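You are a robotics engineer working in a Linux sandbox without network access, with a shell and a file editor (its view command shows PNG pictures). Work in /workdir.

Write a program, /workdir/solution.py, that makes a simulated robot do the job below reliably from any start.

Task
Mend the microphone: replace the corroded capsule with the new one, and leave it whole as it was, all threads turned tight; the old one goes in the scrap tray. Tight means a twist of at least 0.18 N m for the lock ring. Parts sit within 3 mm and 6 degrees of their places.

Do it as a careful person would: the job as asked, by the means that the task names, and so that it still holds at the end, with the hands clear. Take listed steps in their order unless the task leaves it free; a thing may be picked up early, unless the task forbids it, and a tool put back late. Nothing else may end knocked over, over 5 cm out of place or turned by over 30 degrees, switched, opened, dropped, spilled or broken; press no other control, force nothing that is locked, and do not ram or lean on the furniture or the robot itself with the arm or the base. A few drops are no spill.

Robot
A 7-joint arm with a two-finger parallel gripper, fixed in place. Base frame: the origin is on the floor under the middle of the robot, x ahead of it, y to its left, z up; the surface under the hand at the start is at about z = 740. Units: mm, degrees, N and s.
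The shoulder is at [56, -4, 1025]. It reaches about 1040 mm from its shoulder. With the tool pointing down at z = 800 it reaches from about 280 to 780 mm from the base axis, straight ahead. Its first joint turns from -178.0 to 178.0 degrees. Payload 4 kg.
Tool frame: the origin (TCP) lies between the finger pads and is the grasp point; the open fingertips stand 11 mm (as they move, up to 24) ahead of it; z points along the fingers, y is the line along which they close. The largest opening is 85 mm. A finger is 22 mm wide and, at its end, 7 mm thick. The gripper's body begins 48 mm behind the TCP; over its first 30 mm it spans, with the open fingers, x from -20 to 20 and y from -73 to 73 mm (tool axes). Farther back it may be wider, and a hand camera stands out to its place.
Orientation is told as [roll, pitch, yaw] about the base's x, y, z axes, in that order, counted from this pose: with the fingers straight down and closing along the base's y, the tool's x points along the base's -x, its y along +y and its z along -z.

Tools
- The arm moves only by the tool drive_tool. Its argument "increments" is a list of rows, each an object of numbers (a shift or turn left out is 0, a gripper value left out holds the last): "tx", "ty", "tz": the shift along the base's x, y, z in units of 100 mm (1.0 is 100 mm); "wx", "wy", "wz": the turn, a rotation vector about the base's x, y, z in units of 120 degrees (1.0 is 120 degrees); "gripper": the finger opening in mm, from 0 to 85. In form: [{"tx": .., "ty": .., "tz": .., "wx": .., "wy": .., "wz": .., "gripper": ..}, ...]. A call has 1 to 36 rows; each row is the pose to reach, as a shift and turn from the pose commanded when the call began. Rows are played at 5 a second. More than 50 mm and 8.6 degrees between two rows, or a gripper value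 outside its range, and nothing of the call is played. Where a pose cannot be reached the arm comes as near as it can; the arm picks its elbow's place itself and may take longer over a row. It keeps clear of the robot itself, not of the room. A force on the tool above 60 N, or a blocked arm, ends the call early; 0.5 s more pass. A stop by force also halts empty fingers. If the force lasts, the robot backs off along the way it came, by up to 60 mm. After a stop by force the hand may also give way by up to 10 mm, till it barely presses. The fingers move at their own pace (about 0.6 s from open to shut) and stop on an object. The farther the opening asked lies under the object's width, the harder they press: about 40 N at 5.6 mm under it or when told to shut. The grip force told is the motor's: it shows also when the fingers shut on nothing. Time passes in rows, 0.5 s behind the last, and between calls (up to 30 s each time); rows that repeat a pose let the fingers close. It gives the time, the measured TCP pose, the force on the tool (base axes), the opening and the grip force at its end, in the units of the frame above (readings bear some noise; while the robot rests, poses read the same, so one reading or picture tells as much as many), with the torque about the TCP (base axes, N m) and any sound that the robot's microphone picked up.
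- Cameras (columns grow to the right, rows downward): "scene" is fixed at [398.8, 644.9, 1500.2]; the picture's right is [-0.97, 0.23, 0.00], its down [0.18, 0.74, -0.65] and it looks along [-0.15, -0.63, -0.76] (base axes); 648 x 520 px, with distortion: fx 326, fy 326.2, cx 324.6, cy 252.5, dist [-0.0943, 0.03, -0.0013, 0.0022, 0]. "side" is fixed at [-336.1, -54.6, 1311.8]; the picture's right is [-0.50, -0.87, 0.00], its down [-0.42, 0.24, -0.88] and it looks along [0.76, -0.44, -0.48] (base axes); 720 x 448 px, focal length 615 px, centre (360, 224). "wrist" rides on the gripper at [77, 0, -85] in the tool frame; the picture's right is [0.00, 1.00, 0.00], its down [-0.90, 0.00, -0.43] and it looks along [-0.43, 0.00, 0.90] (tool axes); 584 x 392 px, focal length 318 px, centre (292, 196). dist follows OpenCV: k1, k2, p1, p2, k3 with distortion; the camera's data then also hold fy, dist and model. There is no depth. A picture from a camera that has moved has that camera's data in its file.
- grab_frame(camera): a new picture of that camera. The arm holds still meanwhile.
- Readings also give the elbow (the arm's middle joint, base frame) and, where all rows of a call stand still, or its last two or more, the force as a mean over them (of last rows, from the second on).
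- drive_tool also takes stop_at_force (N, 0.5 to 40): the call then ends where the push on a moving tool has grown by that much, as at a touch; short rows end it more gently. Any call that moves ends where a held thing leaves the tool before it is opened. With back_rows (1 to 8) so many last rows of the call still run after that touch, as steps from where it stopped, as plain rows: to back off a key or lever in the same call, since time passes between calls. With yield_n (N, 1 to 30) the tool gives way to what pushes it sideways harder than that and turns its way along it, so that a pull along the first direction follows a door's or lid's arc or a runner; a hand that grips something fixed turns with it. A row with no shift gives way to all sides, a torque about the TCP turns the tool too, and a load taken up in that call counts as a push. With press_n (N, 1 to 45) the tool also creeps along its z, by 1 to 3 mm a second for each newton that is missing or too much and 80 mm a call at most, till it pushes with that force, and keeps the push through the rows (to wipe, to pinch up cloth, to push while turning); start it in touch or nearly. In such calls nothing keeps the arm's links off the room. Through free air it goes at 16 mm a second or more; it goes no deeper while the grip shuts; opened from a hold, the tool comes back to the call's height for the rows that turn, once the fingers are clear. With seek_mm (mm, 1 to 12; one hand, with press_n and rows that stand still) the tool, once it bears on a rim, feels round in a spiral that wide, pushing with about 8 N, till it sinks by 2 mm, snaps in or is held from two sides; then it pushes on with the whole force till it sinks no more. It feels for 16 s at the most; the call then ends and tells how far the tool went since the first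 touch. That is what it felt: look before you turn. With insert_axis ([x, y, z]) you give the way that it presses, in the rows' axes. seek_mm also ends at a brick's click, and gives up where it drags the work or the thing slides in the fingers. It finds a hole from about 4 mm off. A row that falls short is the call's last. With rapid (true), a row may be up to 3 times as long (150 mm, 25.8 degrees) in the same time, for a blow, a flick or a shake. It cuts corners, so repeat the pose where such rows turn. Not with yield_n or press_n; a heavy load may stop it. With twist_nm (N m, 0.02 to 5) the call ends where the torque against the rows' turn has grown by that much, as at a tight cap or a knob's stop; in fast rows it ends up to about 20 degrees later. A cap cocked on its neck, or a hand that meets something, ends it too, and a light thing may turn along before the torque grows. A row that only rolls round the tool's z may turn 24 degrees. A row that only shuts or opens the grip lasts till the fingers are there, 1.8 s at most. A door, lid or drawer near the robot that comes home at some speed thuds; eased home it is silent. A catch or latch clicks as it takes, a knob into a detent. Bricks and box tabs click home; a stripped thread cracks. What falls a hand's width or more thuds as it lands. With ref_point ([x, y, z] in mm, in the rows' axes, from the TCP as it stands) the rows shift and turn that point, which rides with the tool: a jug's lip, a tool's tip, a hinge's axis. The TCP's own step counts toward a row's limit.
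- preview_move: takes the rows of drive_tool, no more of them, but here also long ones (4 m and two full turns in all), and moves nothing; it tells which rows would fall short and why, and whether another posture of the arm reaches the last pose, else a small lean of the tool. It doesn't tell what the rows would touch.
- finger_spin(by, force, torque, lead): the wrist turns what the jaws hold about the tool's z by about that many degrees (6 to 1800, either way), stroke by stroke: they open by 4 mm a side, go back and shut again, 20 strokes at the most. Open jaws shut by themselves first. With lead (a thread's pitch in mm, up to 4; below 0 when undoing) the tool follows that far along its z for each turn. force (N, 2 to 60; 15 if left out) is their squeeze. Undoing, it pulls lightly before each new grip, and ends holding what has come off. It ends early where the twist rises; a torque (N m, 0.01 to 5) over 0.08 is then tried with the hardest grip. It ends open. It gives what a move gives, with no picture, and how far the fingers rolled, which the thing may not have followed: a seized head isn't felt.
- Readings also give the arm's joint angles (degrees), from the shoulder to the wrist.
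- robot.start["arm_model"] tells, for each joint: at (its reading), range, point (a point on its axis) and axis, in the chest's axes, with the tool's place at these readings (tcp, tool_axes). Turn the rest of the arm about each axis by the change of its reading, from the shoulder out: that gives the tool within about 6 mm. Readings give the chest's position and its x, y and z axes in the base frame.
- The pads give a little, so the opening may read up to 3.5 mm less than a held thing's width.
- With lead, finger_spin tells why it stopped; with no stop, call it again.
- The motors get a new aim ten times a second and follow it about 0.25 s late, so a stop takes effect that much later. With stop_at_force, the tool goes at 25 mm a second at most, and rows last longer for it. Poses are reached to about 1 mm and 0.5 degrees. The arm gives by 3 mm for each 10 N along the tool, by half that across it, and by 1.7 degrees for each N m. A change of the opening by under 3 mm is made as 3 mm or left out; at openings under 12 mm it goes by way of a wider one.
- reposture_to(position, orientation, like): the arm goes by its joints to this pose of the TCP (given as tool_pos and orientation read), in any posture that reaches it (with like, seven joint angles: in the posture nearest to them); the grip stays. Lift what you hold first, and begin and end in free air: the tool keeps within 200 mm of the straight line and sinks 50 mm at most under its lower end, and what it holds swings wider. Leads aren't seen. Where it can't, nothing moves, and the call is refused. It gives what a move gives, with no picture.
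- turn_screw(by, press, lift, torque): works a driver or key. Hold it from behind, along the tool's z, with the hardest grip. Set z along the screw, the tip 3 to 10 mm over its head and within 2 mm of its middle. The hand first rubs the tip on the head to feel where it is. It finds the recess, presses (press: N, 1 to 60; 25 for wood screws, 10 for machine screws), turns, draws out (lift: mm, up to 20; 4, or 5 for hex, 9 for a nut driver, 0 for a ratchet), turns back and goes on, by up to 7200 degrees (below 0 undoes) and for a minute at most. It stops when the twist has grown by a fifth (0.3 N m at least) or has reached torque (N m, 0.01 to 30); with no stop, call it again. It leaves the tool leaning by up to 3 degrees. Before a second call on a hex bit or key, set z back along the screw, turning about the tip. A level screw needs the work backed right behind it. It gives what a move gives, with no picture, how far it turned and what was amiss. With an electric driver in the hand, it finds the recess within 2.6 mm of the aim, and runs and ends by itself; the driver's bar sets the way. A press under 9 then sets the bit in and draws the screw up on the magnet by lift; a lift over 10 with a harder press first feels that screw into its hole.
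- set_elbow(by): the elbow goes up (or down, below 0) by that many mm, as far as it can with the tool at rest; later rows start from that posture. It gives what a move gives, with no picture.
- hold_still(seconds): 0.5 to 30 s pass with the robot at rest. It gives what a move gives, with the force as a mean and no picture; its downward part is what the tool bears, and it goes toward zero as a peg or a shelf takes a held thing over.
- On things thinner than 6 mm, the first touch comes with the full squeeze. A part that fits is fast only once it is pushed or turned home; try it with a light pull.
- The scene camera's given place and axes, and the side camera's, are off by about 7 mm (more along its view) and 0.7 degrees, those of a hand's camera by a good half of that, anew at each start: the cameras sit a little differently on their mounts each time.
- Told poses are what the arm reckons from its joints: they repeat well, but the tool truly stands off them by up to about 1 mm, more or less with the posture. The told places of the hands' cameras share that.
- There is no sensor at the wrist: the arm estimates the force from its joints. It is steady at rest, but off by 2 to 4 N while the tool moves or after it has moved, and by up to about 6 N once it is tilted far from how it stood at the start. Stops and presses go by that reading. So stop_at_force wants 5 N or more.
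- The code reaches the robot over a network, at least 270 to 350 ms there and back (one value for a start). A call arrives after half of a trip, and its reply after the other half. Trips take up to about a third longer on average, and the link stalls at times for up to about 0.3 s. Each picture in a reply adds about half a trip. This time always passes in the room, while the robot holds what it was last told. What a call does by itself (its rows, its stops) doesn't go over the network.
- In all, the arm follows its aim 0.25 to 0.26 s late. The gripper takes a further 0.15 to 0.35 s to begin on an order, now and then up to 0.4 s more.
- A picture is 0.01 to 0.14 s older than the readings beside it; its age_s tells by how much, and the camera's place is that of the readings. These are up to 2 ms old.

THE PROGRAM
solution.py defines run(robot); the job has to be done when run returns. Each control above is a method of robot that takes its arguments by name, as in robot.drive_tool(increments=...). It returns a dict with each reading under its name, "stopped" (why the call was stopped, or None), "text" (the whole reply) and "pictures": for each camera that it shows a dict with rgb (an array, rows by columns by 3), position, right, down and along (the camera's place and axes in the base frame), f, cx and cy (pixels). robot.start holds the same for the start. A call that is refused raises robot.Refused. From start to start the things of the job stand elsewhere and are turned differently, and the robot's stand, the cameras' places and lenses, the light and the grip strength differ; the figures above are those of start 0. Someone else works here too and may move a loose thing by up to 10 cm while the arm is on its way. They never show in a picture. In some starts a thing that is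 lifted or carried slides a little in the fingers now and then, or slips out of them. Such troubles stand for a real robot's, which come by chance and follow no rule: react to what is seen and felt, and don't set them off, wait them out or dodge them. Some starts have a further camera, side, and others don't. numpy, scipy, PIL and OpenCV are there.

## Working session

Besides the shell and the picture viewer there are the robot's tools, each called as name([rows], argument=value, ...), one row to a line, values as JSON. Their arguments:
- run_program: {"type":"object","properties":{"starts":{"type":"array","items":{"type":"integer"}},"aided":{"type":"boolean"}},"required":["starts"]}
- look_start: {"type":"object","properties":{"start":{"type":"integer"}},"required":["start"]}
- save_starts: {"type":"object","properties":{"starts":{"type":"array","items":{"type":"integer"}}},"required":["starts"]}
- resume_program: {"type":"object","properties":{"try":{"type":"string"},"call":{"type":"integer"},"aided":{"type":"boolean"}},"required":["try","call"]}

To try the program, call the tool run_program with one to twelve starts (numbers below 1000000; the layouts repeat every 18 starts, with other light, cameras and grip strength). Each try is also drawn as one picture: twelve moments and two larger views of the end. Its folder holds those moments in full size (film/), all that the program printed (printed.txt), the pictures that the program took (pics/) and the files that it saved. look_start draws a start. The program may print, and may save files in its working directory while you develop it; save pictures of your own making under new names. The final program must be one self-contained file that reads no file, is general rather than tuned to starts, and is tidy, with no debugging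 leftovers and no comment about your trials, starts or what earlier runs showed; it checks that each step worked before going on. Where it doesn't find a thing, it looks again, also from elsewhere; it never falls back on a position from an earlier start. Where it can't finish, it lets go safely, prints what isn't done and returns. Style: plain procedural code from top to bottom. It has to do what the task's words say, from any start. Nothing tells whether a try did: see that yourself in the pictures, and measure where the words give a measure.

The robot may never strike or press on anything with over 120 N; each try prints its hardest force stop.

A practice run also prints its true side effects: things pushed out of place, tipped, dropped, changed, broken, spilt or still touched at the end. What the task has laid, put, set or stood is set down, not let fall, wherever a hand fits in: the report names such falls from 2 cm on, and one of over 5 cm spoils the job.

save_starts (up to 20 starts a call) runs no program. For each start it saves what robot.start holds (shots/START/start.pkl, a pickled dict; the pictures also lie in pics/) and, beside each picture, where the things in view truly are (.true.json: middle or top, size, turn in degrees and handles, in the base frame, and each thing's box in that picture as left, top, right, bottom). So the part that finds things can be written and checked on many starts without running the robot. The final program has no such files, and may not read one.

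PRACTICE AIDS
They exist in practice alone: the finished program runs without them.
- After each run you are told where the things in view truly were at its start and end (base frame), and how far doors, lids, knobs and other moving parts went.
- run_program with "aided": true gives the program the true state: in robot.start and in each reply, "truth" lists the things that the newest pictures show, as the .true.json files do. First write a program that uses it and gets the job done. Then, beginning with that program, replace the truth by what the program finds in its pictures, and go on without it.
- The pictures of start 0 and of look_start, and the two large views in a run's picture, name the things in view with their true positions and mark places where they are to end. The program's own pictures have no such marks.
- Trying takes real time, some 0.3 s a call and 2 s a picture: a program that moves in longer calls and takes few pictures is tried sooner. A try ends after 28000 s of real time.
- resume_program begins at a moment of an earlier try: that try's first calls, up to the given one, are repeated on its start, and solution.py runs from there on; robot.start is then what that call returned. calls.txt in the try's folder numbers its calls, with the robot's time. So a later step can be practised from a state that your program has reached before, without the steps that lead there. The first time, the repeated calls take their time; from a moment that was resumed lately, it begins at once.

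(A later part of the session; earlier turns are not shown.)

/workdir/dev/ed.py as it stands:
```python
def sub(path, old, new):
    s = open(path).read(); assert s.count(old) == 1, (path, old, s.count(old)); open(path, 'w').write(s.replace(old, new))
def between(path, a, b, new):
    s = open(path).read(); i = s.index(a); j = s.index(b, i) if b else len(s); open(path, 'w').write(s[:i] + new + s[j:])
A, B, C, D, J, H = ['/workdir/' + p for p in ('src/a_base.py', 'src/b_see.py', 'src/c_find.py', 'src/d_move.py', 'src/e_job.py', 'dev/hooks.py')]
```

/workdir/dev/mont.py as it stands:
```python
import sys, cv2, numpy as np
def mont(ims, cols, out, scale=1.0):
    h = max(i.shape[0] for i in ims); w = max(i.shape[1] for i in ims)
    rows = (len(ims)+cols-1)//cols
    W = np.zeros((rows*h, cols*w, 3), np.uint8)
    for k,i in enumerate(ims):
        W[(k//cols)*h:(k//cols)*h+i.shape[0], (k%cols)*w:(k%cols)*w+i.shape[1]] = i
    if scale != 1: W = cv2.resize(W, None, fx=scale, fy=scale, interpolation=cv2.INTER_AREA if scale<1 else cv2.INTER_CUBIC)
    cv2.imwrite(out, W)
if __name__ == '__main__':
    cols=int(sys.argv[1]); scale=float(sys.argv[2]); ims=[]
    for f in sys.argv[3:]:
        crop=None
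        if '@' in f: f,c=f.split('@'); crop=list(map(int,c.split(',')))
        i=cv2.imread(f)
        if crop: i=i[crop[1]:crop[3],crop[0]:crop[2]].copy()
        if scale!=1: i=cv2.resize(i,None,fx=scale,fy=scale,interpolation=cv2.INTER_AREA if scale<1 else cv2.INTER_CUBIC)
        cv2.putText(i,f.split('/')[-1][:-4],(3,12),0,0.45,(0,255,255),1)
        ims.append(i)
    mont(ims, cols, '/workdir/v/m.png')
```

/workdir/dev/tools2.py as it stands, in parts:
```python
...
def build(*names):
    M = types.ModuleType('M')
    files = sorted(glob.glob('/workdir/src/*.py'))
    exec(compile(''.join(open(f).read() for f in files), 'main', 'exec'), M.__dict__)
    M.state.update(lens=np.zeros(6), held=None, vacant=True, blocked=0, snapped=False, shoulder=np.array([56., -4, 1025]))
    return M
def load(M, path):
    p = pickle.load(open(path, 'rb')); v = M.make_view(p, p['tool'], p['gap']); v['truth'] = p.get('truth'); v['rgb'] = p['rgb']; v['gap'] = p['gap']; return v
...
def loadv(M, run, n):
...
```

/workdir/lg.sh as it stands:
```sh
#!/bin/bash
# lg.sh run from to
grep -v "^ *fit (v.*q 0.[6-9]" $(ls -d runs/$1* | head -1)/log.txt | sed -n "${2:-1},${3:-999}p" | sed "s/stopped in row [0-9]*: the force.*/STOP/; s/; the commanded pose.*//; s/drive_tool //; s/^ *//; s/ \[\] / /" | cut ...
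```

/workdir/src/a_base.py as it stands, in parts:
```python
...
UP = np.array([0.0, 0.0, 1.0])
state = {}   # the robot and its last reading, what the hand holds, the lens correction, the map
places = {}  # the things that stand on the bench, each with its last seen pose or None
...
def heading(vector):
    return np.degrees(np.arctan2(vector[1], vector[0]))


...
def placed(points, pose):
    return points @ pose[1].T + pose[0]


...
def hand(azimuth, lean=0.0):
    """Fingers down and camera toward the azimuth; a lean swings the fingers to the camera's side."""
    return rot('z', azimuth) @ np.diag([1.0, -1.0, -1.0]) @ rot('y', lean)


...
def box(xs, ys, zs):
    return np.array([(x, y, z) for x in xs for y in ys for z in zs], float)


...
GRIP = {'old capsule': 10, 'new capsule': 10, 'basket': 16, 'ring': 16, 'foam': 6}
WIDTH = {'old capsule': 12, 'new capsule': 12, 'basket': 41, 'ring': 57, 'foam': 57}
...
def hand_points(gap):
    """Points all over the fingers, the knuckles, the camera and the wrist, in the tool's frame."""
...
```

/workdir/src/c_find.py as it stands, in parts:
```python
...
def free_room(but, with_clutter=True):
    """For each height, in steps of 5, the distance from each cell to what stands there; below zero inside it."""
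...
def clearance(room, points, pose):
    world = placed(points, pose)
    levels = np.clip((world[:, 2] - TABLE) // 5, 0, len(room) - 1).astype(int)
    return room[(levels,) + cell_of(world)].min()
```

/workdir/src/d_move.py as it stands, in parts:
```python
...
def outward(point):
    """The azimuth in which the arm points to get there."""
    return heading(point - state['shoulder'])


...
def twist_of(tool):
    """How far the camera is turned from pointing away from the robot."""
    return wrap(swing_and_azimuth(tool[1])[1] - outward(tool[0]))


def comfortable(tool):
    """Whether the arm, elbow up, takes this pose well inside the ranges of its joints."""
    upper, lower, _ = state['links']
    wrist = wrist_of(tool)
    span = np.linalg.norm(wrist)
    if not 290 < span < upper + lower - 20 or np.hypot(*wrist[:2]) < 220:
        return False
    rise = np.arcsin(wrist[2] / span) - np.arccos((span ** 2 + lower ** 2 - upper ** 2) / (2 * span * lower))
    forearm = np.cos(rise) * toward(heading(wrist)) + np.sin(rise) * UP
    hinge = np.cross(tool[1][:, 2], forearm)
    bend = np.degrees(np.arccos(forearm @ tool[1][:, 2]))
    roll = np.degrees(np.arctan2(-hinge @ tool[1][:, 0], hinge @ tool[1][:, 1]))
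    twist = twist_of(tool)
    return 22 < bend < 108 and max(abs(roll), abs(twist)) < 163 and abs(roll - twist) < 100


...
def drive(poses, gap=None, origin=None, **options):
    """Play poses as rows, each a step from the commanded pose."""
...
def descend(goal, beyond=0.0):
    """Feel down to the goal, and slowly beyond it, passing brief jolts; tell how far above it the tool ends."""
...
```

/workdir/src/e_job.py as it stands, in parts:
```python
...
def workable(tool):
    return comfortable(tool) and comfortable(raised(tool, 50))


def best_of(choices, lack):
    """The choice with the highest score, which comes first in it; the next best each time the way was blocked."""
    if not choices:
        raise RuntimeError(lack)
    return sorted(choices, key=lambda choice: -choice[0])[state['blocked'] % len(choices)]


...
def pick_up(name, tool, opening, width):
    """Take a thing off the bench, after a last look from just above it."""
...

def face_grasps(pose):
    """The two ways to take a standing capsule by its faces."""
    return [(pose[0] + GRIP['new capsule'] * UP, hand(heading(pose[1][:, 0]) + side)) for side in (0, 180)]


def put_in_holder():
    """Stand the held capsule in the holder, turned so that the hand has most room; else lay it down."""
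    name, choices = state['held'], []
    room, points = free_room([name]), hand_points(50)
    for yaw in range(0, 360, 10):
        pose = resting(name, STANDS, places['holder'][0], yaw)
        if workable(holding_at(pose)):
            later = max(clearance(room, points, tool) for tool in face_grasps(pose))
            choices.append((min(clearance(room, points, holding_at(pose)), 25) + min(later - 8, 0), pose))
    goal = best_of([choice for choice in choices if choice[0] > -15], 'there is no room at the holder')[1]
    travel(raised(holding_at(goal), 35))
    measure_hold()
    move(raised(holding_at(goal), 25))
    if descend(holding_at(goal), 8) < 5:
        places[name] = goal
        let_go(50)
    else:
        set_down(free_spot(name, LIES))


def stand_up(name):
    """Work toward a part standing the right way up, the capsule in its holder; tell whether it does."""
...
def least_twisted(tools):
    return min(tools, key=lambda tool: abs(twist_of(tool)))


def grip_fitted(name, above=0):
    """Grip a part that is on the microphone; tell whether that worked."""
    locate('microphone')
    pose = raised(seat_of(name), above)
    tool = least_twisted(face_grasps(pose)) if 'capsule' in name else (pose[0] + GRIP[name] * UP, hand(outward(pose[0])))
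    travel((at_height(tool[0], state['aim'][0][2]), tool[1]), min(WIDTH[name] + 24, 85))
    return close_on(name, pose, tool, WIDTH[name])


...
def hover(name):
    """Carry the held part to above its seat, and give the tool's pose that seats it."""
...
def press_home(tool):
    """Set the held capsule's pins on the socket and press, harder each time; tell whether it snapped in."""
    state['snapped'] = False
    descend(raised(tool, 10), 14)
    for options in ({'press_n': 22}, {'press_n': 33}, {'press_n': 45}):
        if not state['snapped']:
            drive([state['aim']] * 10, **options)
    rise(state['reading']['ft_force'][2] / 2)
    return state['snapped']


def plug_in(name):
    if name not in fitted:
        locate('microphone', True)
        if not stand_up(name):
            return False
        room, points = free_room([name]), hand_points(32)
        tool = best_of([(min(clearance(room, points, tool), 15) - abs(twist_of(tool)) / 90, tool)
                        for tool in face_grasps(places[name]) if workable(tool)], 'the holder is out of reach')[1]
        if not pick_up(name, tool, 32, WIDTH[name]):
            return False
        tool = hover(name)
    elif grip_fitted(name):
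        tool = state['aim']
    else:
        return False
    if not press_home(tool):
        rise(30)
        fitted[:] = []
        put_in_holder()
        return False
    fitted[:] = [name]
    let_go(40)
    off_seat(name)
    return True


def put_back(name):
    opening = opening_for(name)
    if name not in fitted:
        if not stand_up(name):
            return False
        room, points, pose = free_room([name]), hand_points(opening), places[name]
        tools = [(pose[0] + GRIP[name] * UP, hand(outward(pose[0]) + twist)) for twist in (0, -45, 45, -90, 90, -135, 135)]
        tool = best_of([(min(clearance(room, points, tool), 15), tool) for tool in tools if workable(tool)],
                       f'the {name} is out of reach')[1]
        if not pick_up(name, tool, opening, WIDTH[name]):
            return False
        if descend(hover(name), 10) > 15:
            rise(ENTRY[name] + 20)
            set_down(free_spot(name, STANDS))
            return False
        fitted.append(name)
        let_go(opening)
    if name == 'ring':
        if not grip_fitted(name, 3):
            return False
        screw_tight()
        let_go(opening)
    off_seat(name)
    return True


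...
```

```bash
cd /workdir && cat > dev/t26.py <<'E'
from tools2 import *
M=build(); v=loadv(M,'022_start16',50)
print(M.state['shoulder'],M.state['links'], M.state['mat'][0])
s=pickle.load(open(glob.glob('/workdir/shots/*/start.pkl')[0],'rb')); print(s['arm_model']['range'])
u,l,t=M.state['links']
for z in (764,815,945):
  out=[]
  for r in (250,280,310,340,370,400,450,700,720):
    w=np.array([r,0,z+t-M.state['shoulder'][2]]); span=np.linalg.norm(w)
    rise=np.arcsin(w[2]/span)-np.arccos((span**2+l*l-u*u)/(2*span*l))
    out.append((r,round(span),round(90+np.degrees(rise)) if span<u+l else None))
  print(z,out)
for st in (1,3,7,8,16,17,18,29):
    v=loadv(M,f'022_start{st}',30); m=M.state['mat']; c=M.placed(M.box((-188,188),np.linspace(-205,205,40),(0,)),m)
    r=np.hypot(*(c-M.state['shoulder'])[:,:2].T); print(st,M.state['shoulder'].round(),r.min().round(),r.max().round())
E
cd dev && python t26.py
```

```text
[ 6.0000e+01 -2.0000e-01  1.0247e+03] [np.float64(420.79221713334954), np.float64(314.42878366968887), np.float64(309.50059773771034)] [ 124.40032663 -486.60719928  740.        ]
[[-175.0, 175.0], [-126.0, 126.0], [-175.0, 175.0], [2.0, 145.0], [-175.0, 175.0], [-117.0, 117.0], [-175.0, 175.0]]
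764 [(250, 255, 6), (280, 284, 11), (310, 314, 15), (340, 343, 19), (370, 373, 23), (400, 403, 26), (450, 453, 33), (700, 702, 74), (720, 722, 81)]
815 [(250, 269, 20), (280, 297, 23), (310, 326, 26), (340, 354, 29), (370, 383, 32), (400, 412, 35), (450, 461, 40), (700, 707, 80), (720, 727, 88)]
945 [(250, 340, 53), (280, 362, 53), (310, 386, 53), (340, 410, 55), (370, 436, 56), (400, 461, 58), (450, 505, 61), (700, 737, None), (720, 756, None)]
1 [  60.    0. 1025.] 257.0 676.0
3 [  60.   -0. 1025.] 349.0 813.0
7 [  60.    0. 1025.] 256.0 741.0
8 [  60.   -0. 1025.] 400.0 839.0
16 [  60.   -0. 1025.] 299.0 726.0
17 [  60.   -0. 1025.] 448.0 884.0
18 [  60.   -0. 1025.] 249.0 726.0
29 [  60.    0. 1025.] 255.0 716.0/workdir/dev/t26.py:10: RuntimeWarning: invalid value encountered in arccos
  rise=np.arcsin(w[2]/span)-np.arccos((span**2+l*l-u*u)/(2*span*l))
```

```bash
cd /workdir && ./lg.sh 022_start17 1 75 190; echo; sed -n 168,215p runs/022_start3/log.txt | cut -c1-190
```

```text
> find_microphone #0 t0
search microphone <[ 211.1 -606.6  740. ] yaw 0.0 tilt 0.0> [0.85, 0.19, 0.15, 0.09, 0.09] T [216.0, -597.0, 783.0] y-168.0 t0
< find_microphone None [-0.9  1.9  1.7 -0.2 -0.5 -0.1] <[ 173.  -636.6  740. ] yaw -90.0 tilt 0.0>
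> survey #20 t42
search holder <[  19.3 -724.2  740. ] yaw -0.3 tilt 0.0> [0.93, 0.93, 0.93, 0.41, 0.41] T [20.0, -725.0, 749.0] y-180.0 t0
search tray <[ 323.2 -734.   740. ] yaw -0.0 tilt 0.0> [0.67, 0.67, 0.67, 0.19, 0.19] 
search new capsule <[ 101.2 -634.5  749. ] yaw 8.2 tilt 80.5> [0.74, 0.74, 0.74, 0.39, 0.37] T [101.0, -626.0, 750.0] y8.0 t100
> stand_up new capsule #27 t57
> locate new capsule True #27 t57
< locate (v13, v14) <[ 101.3 -634.5  749. ] yaw 8.2 tilt 80.4> T [101.0, -626.0, 750.0] y8.0 t100
< best_of (18.17, <[ 101.3 -634.5  765.5] yaw -81.8 tilt 0.0>, 46.00, 33)
< descend -0.40
< close_on True hold <[ 0.  -0.  16.5] yaw -90.0 tilt 80.4> world <[ 101.6 -634.8  749.1] yaw 8.2 tilt 80.4> T [100.0, -626.0, 751.0] y8.0 t100 gap 32.80 41.80
< best_of (35.66, <[  73.  -616.6  749. ] yaw -90.0 tilt 80.0>)
> set_down <[  73.  -616.6  749. ] yaw -90.0 tilt 80.0> #38 t86
!! SLID new capsule #43 in tool [-8.9  0.4 14.6] -> [-7.8 -1.4 21.6] T [81.0, -618.0, 750.0] y-101.0 t100 tool <[  73.  -616.7  771.5] yaw -179.9 tilt 0.5> gap 32.30
#43 hold_still {'seconds': 1} t 101.00 [73.0, -616.7, 771.5] F [1.4, 1.9, 0.4] Mz 0.00 gap 32.30 41.40 
#44 {'stop_at_force': 7} t 102.70 [72.8, -617.1, 771.5] F [1.6, 1.6, 0.3] Mz 0.05 gap 32.30 41.60 STOP
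#45 {'stop_at_force': 7} t 104.50 [72.9, -617.2, 771.5] F [2.2, 1.0, 0.4] Mz 0.05 gap 32.30 41.80 STOP
< descend 6.03
< stand_up False
> stand_up new capsule #47 t108
> locate new capsule True #47 t108
< locate (v16, v17) <[  72.1 -616.4  749. ] yaw -100.8 tilt 77.2> T [81.0, -618.0, 750.0] y-101.0 t100
< best_of (30.0, <[  72.1 -616.4  749. ] yaw -100.8 tilt 77.2>)
> locate holder #52 t117
< locate (v18) <[  19.5 -724.9  740. ] yaw -0.1 tilt 0.0> T [20.0, -725.0, 749.0] y-180.0 t0
fit (v19) moved [-0.2 -0.2  0. ] turn [-0.   0.   0.9] q 0.59
< descend -0.40
< close_on True hold <[-6.5 -0.  18. ] yaw 90.0 tilt 47.8> world <[  72.  -616.2  749.1] yaw -100.0 tilt 77.1> T [81.0, -618.0, 750.0] y-101.0 t100 gap 33.30 41.40
< best_of (17.5, <[  19.5 -724.9  782. ] yaw -80.0 tilt 0.0>)
fit (v20) moved [ 0.4 -0.   0.8] turn [-0.3 -0.1  0.3] q 0.14
fit (v20) moved [ 1.9  0.  -0. ] turn [-1.  12.1  1.3] q 0.19
fit (v20) moved [-0.9 -0.1  1.1] turn [-0.2  4.4  0.3] q 0.18
fit (v20) moved [ 2.  -0.4  0.6] turn [-0.6 -4.5  0.6] q 0.41
fit (v20) moved [ 1.1  0.4 -0.4] turn [-1.1  5.2  1.3] q 0.13
fit (v20) moved [0.3 0.2 0.9] turn [ 0.8 -6.3 -0.8] q 0.20
fit (v20) moved [-0.9 -0.4  2. ] turn [-2.2 -1.   2.4] q 0.49
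fit (v20) moved [ 4.   0.  -5.3] turn [-1.9 -0.8  2. ] q 0.39
fit (v20) moved [ 1.3  0.1 -3.5] turn [-1.1  1.   1.2] q 0.27
fit (v20) moved [-0.3  0.1 -1.4] turn [ 0.  -2.4 -0. ] q 0.20
< measure_hold None hold <[-5.4 -0.4 18.8] yaw 91.1 tilt 46.6> world <[  19.7 -724.3  815.7] yaw -79.9 tilt 1.9> T [19.0, -725.0, 807.0] y-82.0 t3
#67 {'stop_at_force': 7} t 152.30 [36.8, -722.9, 790.5] F [1.6, -0.8, 2.4] Mz -0.13 gap 33.30 41.30 STOP
< descend -0.49
< stand_up False
> stand_up new capsule #69 t155
> locate new capsule False #69 t155
< locate (v21) <[  17.7 -726.3  782. ] yaw -81.3 tilt 0.1> T [18.0, -726.0, 773.0] y-81.0 t0
< stand_up True
> survey #72 t162
> take_off foam #78 t173
> locate microphone #78 t173
< locate (v25) <[ 215.3 -596.8  740. ] yaw 0.0 tilt 0.0> T [216.0, -597.0, 783.0] y-168.0 t0
< descend 0.20
< close_on True hold <[0.1 0.  6.1] yaw -75.4 tilt 0.1> world <[ 215.1 -596.4  860.3] yaw 0.1 tilt 0.2> T [215.0, -597.0, 863.0] y-168.0 t0 gap 57.90 32.60
< best_of (36.70, <[ 133.  -696.6  766. ] yaw -10.0 tilt 0.0>)
> set_down <[ 133.  -696.6  766. ] yaw -10.0 tilt 0.0> #85 t190
#88 {'stop_at_force': 7} t 198.80 [133.1, -697.4, 772.5] F [1.0, -0.7, 0.5] Mz -0.02 gap 57.90 33.40 STOP
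< descend 0.43
< take_off True
> take_off ring #90 t202
> locate microphone #90 t202
< locate (v26) <[ 215.5 -596.5  740. ] yaw 0.0 tilt 0.0> T [216.0, -597.0, 783.0] y-168.0 t0
< descend -0.30
< close_on True hold <[ 0.1  0.  15.9] yaw -75.4 tilt 0.1> world <[ 216.2 -596.2  819.9] yaw 0.2 tilt 0.3> T [216.0, -597.0, 820.0] y-168.0 t0 gap 57.90 41.70
< best_of (36.23, <[  73.  -596.6  748. ] yaw -10.0 tilt 0.0>)
> unscrew #96 t215
#97 {} t 216.60 [216.1, -596.1, 835.7] F [0.4, 5.8, 10.0] Mz -0.07 gap 57.90 41.80 
#98 {} t 219.20 [215.4, -596.4, 836.0] F [-0.6, 3.5, 9.0] Mz 0.02 gap 57.90 41.40 
#100 finger_spin {'by': -1800, 'force': 30, 'lead': -1} t 296.90 [216.5, -597.3, 838.6] F [1.5, 1.7, 0.3] Mz 0.03 gap 72.00 0.10 ['fingers rolled: -840.0'] 
#101 finger_spin {'by': -1800, 'force': 30, 'lead': -1} t 332.70 [215.9, -596.5, 845.2] F [0.0, 1.8, -2.1] Mz -0.12 gap 57.60 41.20 ['fingers rolled: -360.0'] it has come off its thread and 
!! SLID ring #103 in tool [ 0.8  0.4 15.8] -> [-0.4 -0.5 17.6] T [216.0, -597.0, 916.0] y10.0 t1 tool <[ 216.3 -596.5  933.6] yaw 104.8 tilt 0.3> gap 57.60
> set_down <[  73.  -596.6  748. ] yaw -10.0 tilt 0.0> #103 t338
#108 {'stop_at_force': 7} t 356.10 [72.9, -596.8, 765.5] F [-0.5, 1.6, -1.2] Mz 0.05 gap 57.60 41.70 STOP
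< descend 1.56

    < descend -0.50
  < close_on True hold <[-0.1  0.  15.8] yaw -79.7 tilt 0.0> world <[  62.5 -517.1  769.4] yaw -10.0 tilt 0.1> T [63.0, -517.0, 770.0] y172.0 t0 gap 41.00 52.40
  > hover basket #172 t491
    !! SLID basket #173 in tool [-0.2 -0.5 15.2] -> [ -4.6 -24.5 101.7] T [86.0, -513.0, 763.0] y75.0 t94 tool <[  62.2 -517.7  864.9] yaw -89.7 tilt 0.4> gap 0.00
    #173 drive_tool {} t 493.10 [62.2, -517.7, 864.9] F [0.2, -0.3, -1.1] Mz 0.02 gap 0.00 42.00 [] stopped in row 5: the held thing left the tool; the commanded pose is now the measured one
    #174 hold_still {'seconds': 1} t 494.90 [62.2, -517.7, 864.9] F [0.2, -0.3, -1.1] Mz 0.01 gap 0.00 41.90 [] 
> find_lost #174 t495
  > locate basket True #176 t499
    search basket <[  85.1 -513.   762.2] yaw 85.5 tilt 83.6> [0.72, 0.71, 0.7, 0.67, 0.57] T [86.0, -513.0, 763.0] y75.0 t94
    fit (v40, v41) moved [ 0.  -0.1  0. ] turn [0.  0.  0.7] q 0.74
    search basket <[  85.2 -513.2  762.2] yaw 86.0 tilt 85.3> [0.72, 0.71, 0.7, 0.67, 0.67] T [86.0, -513.0, 763.0] y75.0 t94
    search basket <[  85.5 -513.1  762.2] yaw 86.4 tilt 84.6> [0.65, 0.65, 0.56, 0.52, 0.44] T [86.0, -513.0, 763.0] y75.0 t94
    fit (v42, v43) moved [-0.1  0.   0. ] turn [ 0.   0.5 -0.1] q 0.66
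  < locate (v42, v43) <[  85.4 -513.1  762.2] yaw 86.3 tilt 84.1> T [86.0, -513.0, 763.0] y75.0 t94
< find_lost None ['microphone', 'holder', 'tray', 'foam', 'ring', 'basket'] ['new capsule']
> put_back basket #186 t522
  > stand_up basket #186 t522
    > locate basket True #186 t522
      search basket <[  85.3 -513.   762.2] yaw 86.3 tilt 84.0> [0.65, 0.65, 0.51, 0.49, 0.46] T [86.0, -513.0, 763.0] y75.0 t94
      fit (v44, v45) moved [0. 0. 0.] turn [ 0.   0.  -0.1] q 0.65
    < locate (v44, v45) <[  85.3 -513.   762.2] yaw 86.3 tilt 84.0> T [86.0, -513.0, 763.0] y75.0 t94
    < best_of (18.17, <[  85.3 -513.   764.6] yaw 176.3 tilt 0.0>, 54.00, 41)
    fit (v46) moved [0.5 0.4 0. ] turn [-0.   0.   0.2] q 0.50
      < descend -0.01
    < close_on True hold <[ 0.1 -0.   2.4] yaw 90.0 tilt 84.1> world <[  86.  -512.4  762.3] yaw 86.3 tilt 83.9> T [86.0, -513.0, 762.0] y75.0 t94 gap 41.00 52.40
    < best_of (28.45, <[ 103.2 -416.6  762.2] yaw -60.0 tilt 86.0>)
    > set_down <[ 103.2 -416.6  762.2] yaw -60.0 tilt 86.0> #197 t549
        #203 drive_tool {'stop_at_force': 7} t 571.10 [103.4, -416.8, 765.6] F [-0.7, 0.0, 1.6] Mz 0.03 gap 41.00 51.80 [] stopped in row 5: the force on the tool changed by as much as was a
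      < descend 0.98
  < stand_up False
< put_back False
> put_back basket #205 t574
  > stand_up basket #205 t574
    > locate basket True #205 t574
      search basket <[  98.5 -407.5  762.2] yaw -59.9 tilt 80.9> [0.59, 0.58, 0.58, 0.55, 0.53] T [98.0, -408.0, 762.0] y139.0 t94
      fit (v47, v48) moved [ 0.1 -0.1  0. ] turn [ 0.1 -0.1 -0.7] q 0.58
      search basket <[  98.5 -407.5  762.2] yaw -59.9 tilt 80.9> [0.59, 0.58, 0.58, 0.55, 0.53] T [98.0, -408.0, 762.0] y139.0 t94
      search basket <[  98.  -407.7  762.2] yaw -59.6 tilt 83.1> [0.64, 0.64, 0.62, 0.58, 0.41] T [98.0, -408.0, 762.0] y139.0 t94
      fit (v49, v50) moved [-0. -0.  0.] turn [-0.   0.   0.2] q 0.65
    < locate (v49, v50) <[  98.  -407.7  762.2] yaw -59.4 tilt 83.1> T [98.0, -408.0, 762.0] y139.0 t94
    < best_of (24.468998, <[  98.  -407.7  762.2] yaw -59.4 tilt 83.1>)
    fit (v51) moved [-0.2  0.   0. ] turn [-0.   0.   0.6] q 0.74
      < descend -0.29
    < close_on True hold <[ 0.1 -0.   3.5] yaw 90.0 tilt 41.9> world <[  97.6 -407.4  762.1] yaw -58.8 tilt 83.2> T [98.0, -408.0, 762.0] y139.0 t94 gap 40.70 52.80
    < best_of (34.49, <[  63.2 -456.6  770. ] yaw 180.0 tilt 0.0>)
    > set_down <[  63.2 -456.6  770. ] yaw 180.0 tilt 0.0> #220 t609
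        #226 drive_tool {'stop_at_force': 7} t 630.80 [63.1, -458.5, 774.1] F [-1.1, -1.7, 1.9] Mz 0.00 gap 40.70 52.70 [] stopped in row 6: the force on the tool changed by as much as was a
      < descend 1.49
```

```bash
cd /workdir && python - <<'E'
import sys; sys.path.insert(0,'dev')
from ed import *
sub(D,"290 < span","280 < span")
sub(D,"return 22 < bend","return 12 < bend")
between(J,"def face_grasps(pose):","def put_in_holder():",'''def standing_grasps(name, pose, room):
    """The ways to take a standing part from above, a capsule by its faces, each after its score."""
    keyed, choices = 'capsule' in name, []
    points = hand_points(WIDTH[name] + 20)
    for azimuth in heading(pose[1][:, 0]) + np.r_[0, 180] if keyed else outward(pose[0]) + np.arange(-150, 151, 30):
        for lean in (0, -7, 7, -14, 14) + (() if keyed else (-21, 21)):
            tool = pose[0] - GRIP[name] * hand(azimuth, lean)[:, 2], hand(azimuth, lean)
            if workable(tool):
                choices.append((min(clearance(room, points, tool), 15) - abs(lean) / 2 - abs(twist_of(tool)) / 90, tool))
    return choices


def take_standing(name):
    tool = best_of(standing_grasps(name, places[name], free_room([name])), f'the {name} is out of reach')[1]
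    return pick_up(name, tool, WIDTH[name] + 20, WIDTH[name])


''')
sub(J,"""            later = max(clearance(room, points, tool) for tool in face_grasps(pose))
""","""            later = max([score for score, _ in standing_grasps(name, pose, room)], default=-99)
""")
sub(J,"""    return min(tools, key=lambda tool: abs(twist_of(tool)))""","""    return min(tools, key=lambda tool: (not workable(tool), abs(twist_of(tool))))""")
sub(J,"""    tool = least_twisted(face_grasps(pose)) if 'capsule' in name else (pose[0] + GRIP[name] * UP, hand(outward(pose[0])))
""","""    azimuths = heading(pose[1][:, 0]) + np.r_[0, 180] if 'capsule' in name else [outward(pose[0])]
    tool = least_twisted([(pose[0] + GRIP[name] * UP, hand(azimuth)) for azimuth in azimuths])
""")
between(J,"""        if not stand_up(name):
            return False
        room, points = free_room([name]), hand_points(32)""","        tool = hover(name)\n    elif","""        if not (stand_up(name) and take_standing(name)):
            return False
""")
between(J,"""        if not stand_up(name):
            return False
        room, points, pose = free_room([name]), hand_points(opening), places[name]""","        if descend(hover(name), 10) > 15:","""        if not (stand_up(name) and take_standing(name)):
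            return False
""")
sub(J,"drive([state['aim']] * 10, **options)","drive([state['aim']] * 10, insert_axis=[0, 0, -1], **options)")
E
grep -n "face_grasps" src/*.py; sed -n '/^def plug_in/,$p' src/e_job.py; grep -h "in_tray\|off_seat" runs/022_*/log.txt | grep "<" | cut -c1-110; grep -h "finger_spin\|twist_nm" runs/022_start{1,7}/log.txt | cut -c1-260
```

```text
def plug_in(name):
    if name not in fitted:
        locate('microphone', True)
        if not (stand_up(name) and take_standing(name)):
            return False
        tool = hover(name)
    elif grip_fitted(name):
        tool = state['aim']
    else:
        return False
    if not press_home(tool):
        rise(30)
        fitted[:] = []
        put_in_holder()
        return False
    fitted[:] = [name]
    let_go(40)
    off_seat(name)
    return True


def put_back(name):
    opening = opening_for(name)
    if name not in fitted:
        if not (stand_up(name) and take_standing(name)):
            return False
        if descend(hover(name), 10) > 15:
            rise(ENTRY[name] + 20)
            set_down(free_spot(name, STANDS))
            return False
        fitted.append(name)
        let_go(opening)
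    if name == 'ring':
        if not grip_fitted(name, 3):
            return False
        screw_tight()
        let_go(opening)
    off_seat(name)
    return True


# ---------------------------------------------------------------- the job

def attempt(step, name):
    """Repeat a step until it tells that it is done."""
    state['blocked'] = 0
    for _ in range(12):
        try:
            if step(name):
                return
        except Slipped:
            find_lost()
    raise RuntimeError(f'the {name} could not be handled')


def begin(robot):
    state.update({'robot': robot, 'lens': np.zeros(6), 'held': None, 'vacant': True, 'snapped': False, 'ring loose': False})
    fallen.clear()
    places.clear()
    places.update(dict.fromkeys(('microphone', 'holder', 'tray', 'new capsule')))
    fitted[:] = ['old capsule', 'basket', 'ring', 'foam']
    note(robot.start)
    measure_arm(robot.start)


def run(robot):
    begin(robot)
    find_microphone()
    survey()
    attempt(stand_up, 'new capsule')
    survey()
    state['vacant'] = ~ndimage.binary_erosion(state['clutter'] > 0, disc(4))
    for name in ('foam', 'ring', 'basket'):
        attempt(take_off, name)
    attempt(scrap, 'old capsule')
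    attempt(plug_in, 'new capsule')
    for name in ('basket', 'ring', 'foam'):
        attempt(put_back, name)
    rise(120)
  < in_tray 1937.50 T [589.0, -240.0, 754.0] y-44.0 t100
  < off_seat (0.21, 0.76) T [385.0, -310.0, 841.0] y41.0 t0
  < off_seat (0.23, 0.80) T [386.0, -310.0, 850.0] y-140.0 t0
  < off_seat (0.30, 0.61) T [386.0, -309.0, 820.0] y60.0 t0
  < off_seat (0.70, 0.89) T [386.0, -309.0, 862.0] y-142.0 t0
  < in_tray 900.00 T [292.0, -583.0, 754.0] y-89.0 t100
  < off_seat (0.76, 0.75) T [143.0, -444.0, 841.0] y-4.0 t0
  < off_seat (0.49, 0.73) T [143.0, -444.0, 850.0] y-167.0 t0
  < in_tray 425.00 T [314.0, -727.0, 759.0] y-125.0 t79
  < in_tray 1787.50 T [392.0, -533.0, 754.0] y-89.0 t100
  < off_seat (0.85, 0.77) T [226.0, -388.0, 841.0] y13.0 t0
  < off_seat (1.34, 0.73) T [226.0, -388.0, 850.0] y-173.0 t0
  < off_seat (0.62, 0.57) T [226.0, -388.0, 820.0] y-2.0 t0
  < off_seat (0.38, 0.87) T [227.0, -388.0, 862.0] y-166.0 t0
  < in_tray 931.25 T [663.0, -166.0, 754.0] y-44.0 t100
  < off_seat (0.65, 0.73) T [475.0, -290.0, 841.0] y46.0 t0
  < off_seat (0.44, 0.75) T [475.0, -290.0, 850.0] y-148.0 t0
  < off_seat (0.28, 0.54) T [475.0, -290.0, 820.0] y5.0 t0
  < off_seat (0.75, 0.89) T [475.0, -291.0, 862.0] y-148.0 t0
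  < in_tray 975.00 T [399.0, -639.0, 754.0] y-89.0 t100
  < off_seat (1.33, 0.76) T [193.0, -520.0, 841.0] y2.0 t1
  < off_seat (0.75, 0.73) T [193.0, -521.0, 850.0] y-63.0 t0
  < off_seat (0.72, 0.55) T [194.0, -520.0, 820.0] y2.0 t0
  < off_seat (0.47, 0.89) T [193.0, -520.0, 862.0] y-178.0 t0
  < in_tray 1181.25 T [696.0, -130.0, 754.0] y-44.0 t100
  < off_seat (0.83, 0.76) T [516.0, -248.0, 841.0] y-146.0 t1
  < off_seat (0.52, 0.79) T [516.0, -247.0, 850.0] y-145.0 t0
  < off_seat (1.29, 0.55) T [516.0, -248.0, 820.0] y16.0 t0
  < off_seat (0.58, 0.83) T [517.0, -247.0, 862.0] y-147.0 t0
  < in_tray 1056.25 T [301.0, -687.0, 754.0] y-91.0 t100
  < off_seat (0.69, 0.79) T [158.0, -611.0, 841.0] y-172.0 t0
  < off_seat (0.07, 0.77) T [159.0, -611.0, 850.0] y-172.0 t0
  < off_seat (0.55, 0.64) T [159.0, -611.0, 820.0] y126.0 t0
  < off_seat (0.57, 0.90) T [159.0, -612.0, 862.0] y-156.0 t0
    #96 finger_spin {'by': -1800, 'force': 30, 'lead': -1} t 281.50 [386.0, -309.7, 839.8] F [1.4, -0.9, 0.5] Mz -0.01 gap 71.60 0.00 ['fingers rolled: -870.0'] 
    #97 finger_spin {'by': -1800, 'force': 30, 'lead': -1} t 301.20 [385.0, -310.0, 845.4] F [0.7, -0.9, -0.2] Mz 0.19 gap 57.60 50.10 ['fingers rolled: -180.0'] it has come off its thread and is still held
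    #201 finger_spin {'by': 900, 'force': 20, 'lead': 1, 'torque': 0.25} t 588.20 [385.2, -309.0, 836.7] F [-0.1, -1.1, 0.0] Mz -0.08 gap 72.00 0.00 ['fingers rolled: 900.0'] 
    #202 finger_spin {'by': 900, 'force': 20, 'lead': 1, 'torque': 0.25} t 615.50 [385.3, -309.1, 836.2] F [1.4, -1.2, -0.3] Mz -0.02 gap 72.00 0.00 ['fingers rolled: 171.0'] the twist at the wrist rose to the torque asked for
    #205 drive_tool {'twist_nm': 0.3} t 620.10 [385.2, -309.1, 836.1] F [0.7, 0.0, -0.7] Mz -0.28 gap 56.80 49.80 [] stopped in row 3: the torque grew by the amount asked; the commanded pose is now the measured one
    #115 finger_spin {'by': -1800, 'force': 30, 'lead': -1} t 349.40 [516.8, -248.6, 838.8] F [2.4, 1.2, -0.1] Mz -0.06 gap 71.60 0.00 ['fingers rolled: -860.0'] 
    #116 finger_spin {'by': -1800, 'force': 30, 'lead': -1} t 368.80 [517.0, -248.7, 845.1] F [0.9, 0.9, -0.7] Mz 0.03 gap 57.80 40.50 ['fingers rolled: -180.0'] it has come off its thread and is still held
    #220 finger_spin {'by': 900, 'force': 20, 'lead': 1, 'torque': 0.25} t 666.70 [515.4, -247.9, 838.3] F [2.0, 1.5, 0.3] Mz -0.02 gap 71.60 0.00 ['fingers rolled: 900.0'] 
    #221 finger_spin {'by': 900, 'force': 20, 'lead': 1, 'torque': 0.25} t 693.90 [515.1, -248.0, 838.5] F [0.7, -1.2, 1.2] Mz -0.23 gap 71.60 0.10 ['fingers rolled: 164.0'] the twist at the wrist rose to the torque asked for
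    #224 drive_tool {'twist_nm': 0.3} t 698.10 [515.1, -248.1, 838.4] F [0.7, -1.0, 0.2] Mz -0.39 gap 57.80 41.80 [] stopped in row 2: the torque grew by the amount asked; the commanded pose is now the measured one
```

```bash
cd /workdir && grep -B4 -A3 "left the tool" runs/021_start{18,28,30}/log.txt runs/020*/log.txt 2>/dev/null | cut -c1-230 | head -70
```

```text
runs/021_start18/log.txt-    < descend -0.30
runs/021_start18/log.txt-  < close_on True hold <[ 0.1  0.  46. ] yaw -66.5 tilt 0.0> world <[ 106.3 -336.5  739.9] yaw -15.6 tilt 0.2> T [106.0, -336.0, 770.0] y177.0 t0 gap 40.90 41.00
runs/021_start18/log.txt-  > hover basket #178 t474
runs/021_start18/log.txt-    !! SLID basket #179 in tool [-0.4  0.3 15.9] -> [ -2.9  37.3 168.5] T [68.0, -340.0, 767.0] y43.0 t104 tool <[ 105.7 -336.1  935.4] yaw -82.0 tilt 0.5> gap 16.70
runs/021_start18/log.txt:    #179 drive_tool {} t 475.50 [105.7, -336.1, 935.4] F [0.2, -1.3, 0.7] Mz -0.09 gap 16.70 2.60 [] stopped in row 4: the held thing left the tool; the commanded pose is now the measured one
runs/021_start18/log.txt-    !! SLID basket #180 in tool [ -2.9  37.3 168.5] -> [ -3.9  22.4 172.2] T [83.0, -337.0, 763.0] y77.0 t94 tool <[ 105.8 -336.3  935.2] yaw -82.1 tilt 0.5> gap 0.00
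runs/021_start18/log.txt-    #180 hold_still {'seconds': 1} t 477.30 [105.8, -336.3, 935.2] F [0.3, -2.0, 0.4] Mz -0.18 gap 0.00 32.70 [] 
runs/021_start18/log.txt-> find_lost #180 t477
--
runs/021_start28/log.txt-  fit (v19) moved [0.9 1.2 0. ] turn [-0.  -0.   1.4] q 0.57
runs/021_start28/log.txt-    < descend -0.02
runs/021_start28/log.txt-  < close_on True hold <[-6.5  0.  18.3] yaw 90.0 tilt 47.3> world <[ 174.8 -436.7  749. ] yaw 115.9 tilt 77.7> T [166.0, -441.0, 750.0] y115.0 t100 gap 33.20 43.50
runs/021_start28/log.txt-  !! SLID new capsule #57 in tool [-0.1 -0.  25.7] -> [-263.3  118.1   43.5] T [298.0, -246.0, 751.0] y96.0 t100 tool <[ 184.6 -432.4  944.9] yaw -154.1 tilt 37.2> gap 0.00
runs/021_start28/log.txt:  #57 drive_tool {} t 124.20 [184.6, -432.4, 944.9] F [-1.5, -0.5, -0.9] Mz 0.03 gap 0.00 34.80 ['heard: thud'] stopped in row 8: the held thing left the tool; the commanded pose is now the measured one
runs/021_start28/log.txt-  !! SLID new capsule #58 in tool [-263.3  118.1   43.5] -> [-265.2  123.9   43.2] T [297.0, -240.0, 750.0] y85.0 t100 tool <[ 184.6 -432.3  944.8] yaw -154.1 tilt 37.2> gap 0.00
runs/021_start28/log.txt-  #58 hold_still {'seconds': 1} t 126.00 [184.6, -432.3, 944.8] F [-1.2, -0.6, -0.8] Mz 0.02 gap 0.00 35.30 [] 
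runs/021_start28/log.txt-> find_lost #58 t126
--
runs/021_start30/log.txt-    #83 drive_tool {} t 179.00 [125.4, -526.4, 836.4] F [-2.2, 4.3, 12.6] Mz -0.05 gap 57.10 47.70 [] 
runs/021_start30/log.txt-    #85 finger_spin {'by': -1800, 'force': 30, 'lead': -1} t 254.00 [124.5, -525.2, 839.8] F [-1.1, 1.8, 0.2] Mz -0.07 gap 71.30 0.10 ['fingers rolled: -860.0'] 
runs/021_start30/log.txt-    #86 finger_spin {'by': -1800, 'force': 30, 'lead': -1} t 273.30 [124.7, -526.3, 845.1] F [-1.8, 0.4, -2.8] Mz -0.08 gap 56.80 47.50 ['fingers rolled: -180.0'] it has come off its thread and is still he
runs/021_start30/log.txt-  !! SLID ring #87 in tool [-0.8 -0.2 16.2] -> [ 1.1 -0.2 87.3] T [125.0, -526.0, 823.0] y-163.0 t0 tool <[ 125.3 -526.1  910.3] yaw 117.7 tilt 0.6> gap 12.50
runs/021_start30/log.txt:  #87 drive_tool {'stop_at_force': 10} t 276.80 [125.3, -526.1, 910.3] F [-0.5, 0.5, -0.6] Mz -0.04 gap 12.50 2.60 [] stopped in row 3: the held thing left the tool; the commanded pose is now the measured 
runs/021_start30/log.txt-  #88 hold_still {'seconds': 1} t 278.70 [125.2, -526.4, 910.3] F [-0.6, 0.8, -0.6] Mz 0.00 gap 0.00 38.20 [] 
runs/021_start30/log.txt-> find_lost #88 t279
runs/021_start30/log.txt-  > survey #90 t286
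--
runs/020_start7/log.txt-  < locate (v57) <[ 463.7 -124.8  740. ] yaw 11.0 tilt 0.0> T [464.0, -125.0, 768.0] y-134.0 t0
runs/020_start7/log.txt-  < best_of (15, <[ 463.7 -124.8  772. ] yaw -17.2 tilt 0.0>)
runs/020_start7/log.txt-  fit (v58) moved [-0.2 -0.2  0. ] turn [0. 0. 0.] q 0.76
runs/020_start7/log.txt-    < descend -0.50
runs/020_start7/log.txt:    #240 drive_tool {} t 702.60 [463.7, -125.2, 772.1] F [-0.1, -0.9, 2.3] Mz 0.05 gap 50.50 5.30 [] stopped in row 3: the held thing left the tool; the commanded pose is now the measured one
runs/020_start7/log.txt-  < close_on True hold <[-0.3 -0.  32.1] yaw -28.3 tilt 0.1> world <[ 463.5 -125.1  740. ] yaw 11.0 tilt 0.0> T [464.0, -125.0, 768.0] y-134.0 t0 gap 50.50 5.30
runs/020_start7/log.txt-  > hover foam #240 t703
runs/020_start7/log.txt-    fit (v59) moved [ 0.  -0.4  0. ] turn [0. 0. 0.] q 0.94
```

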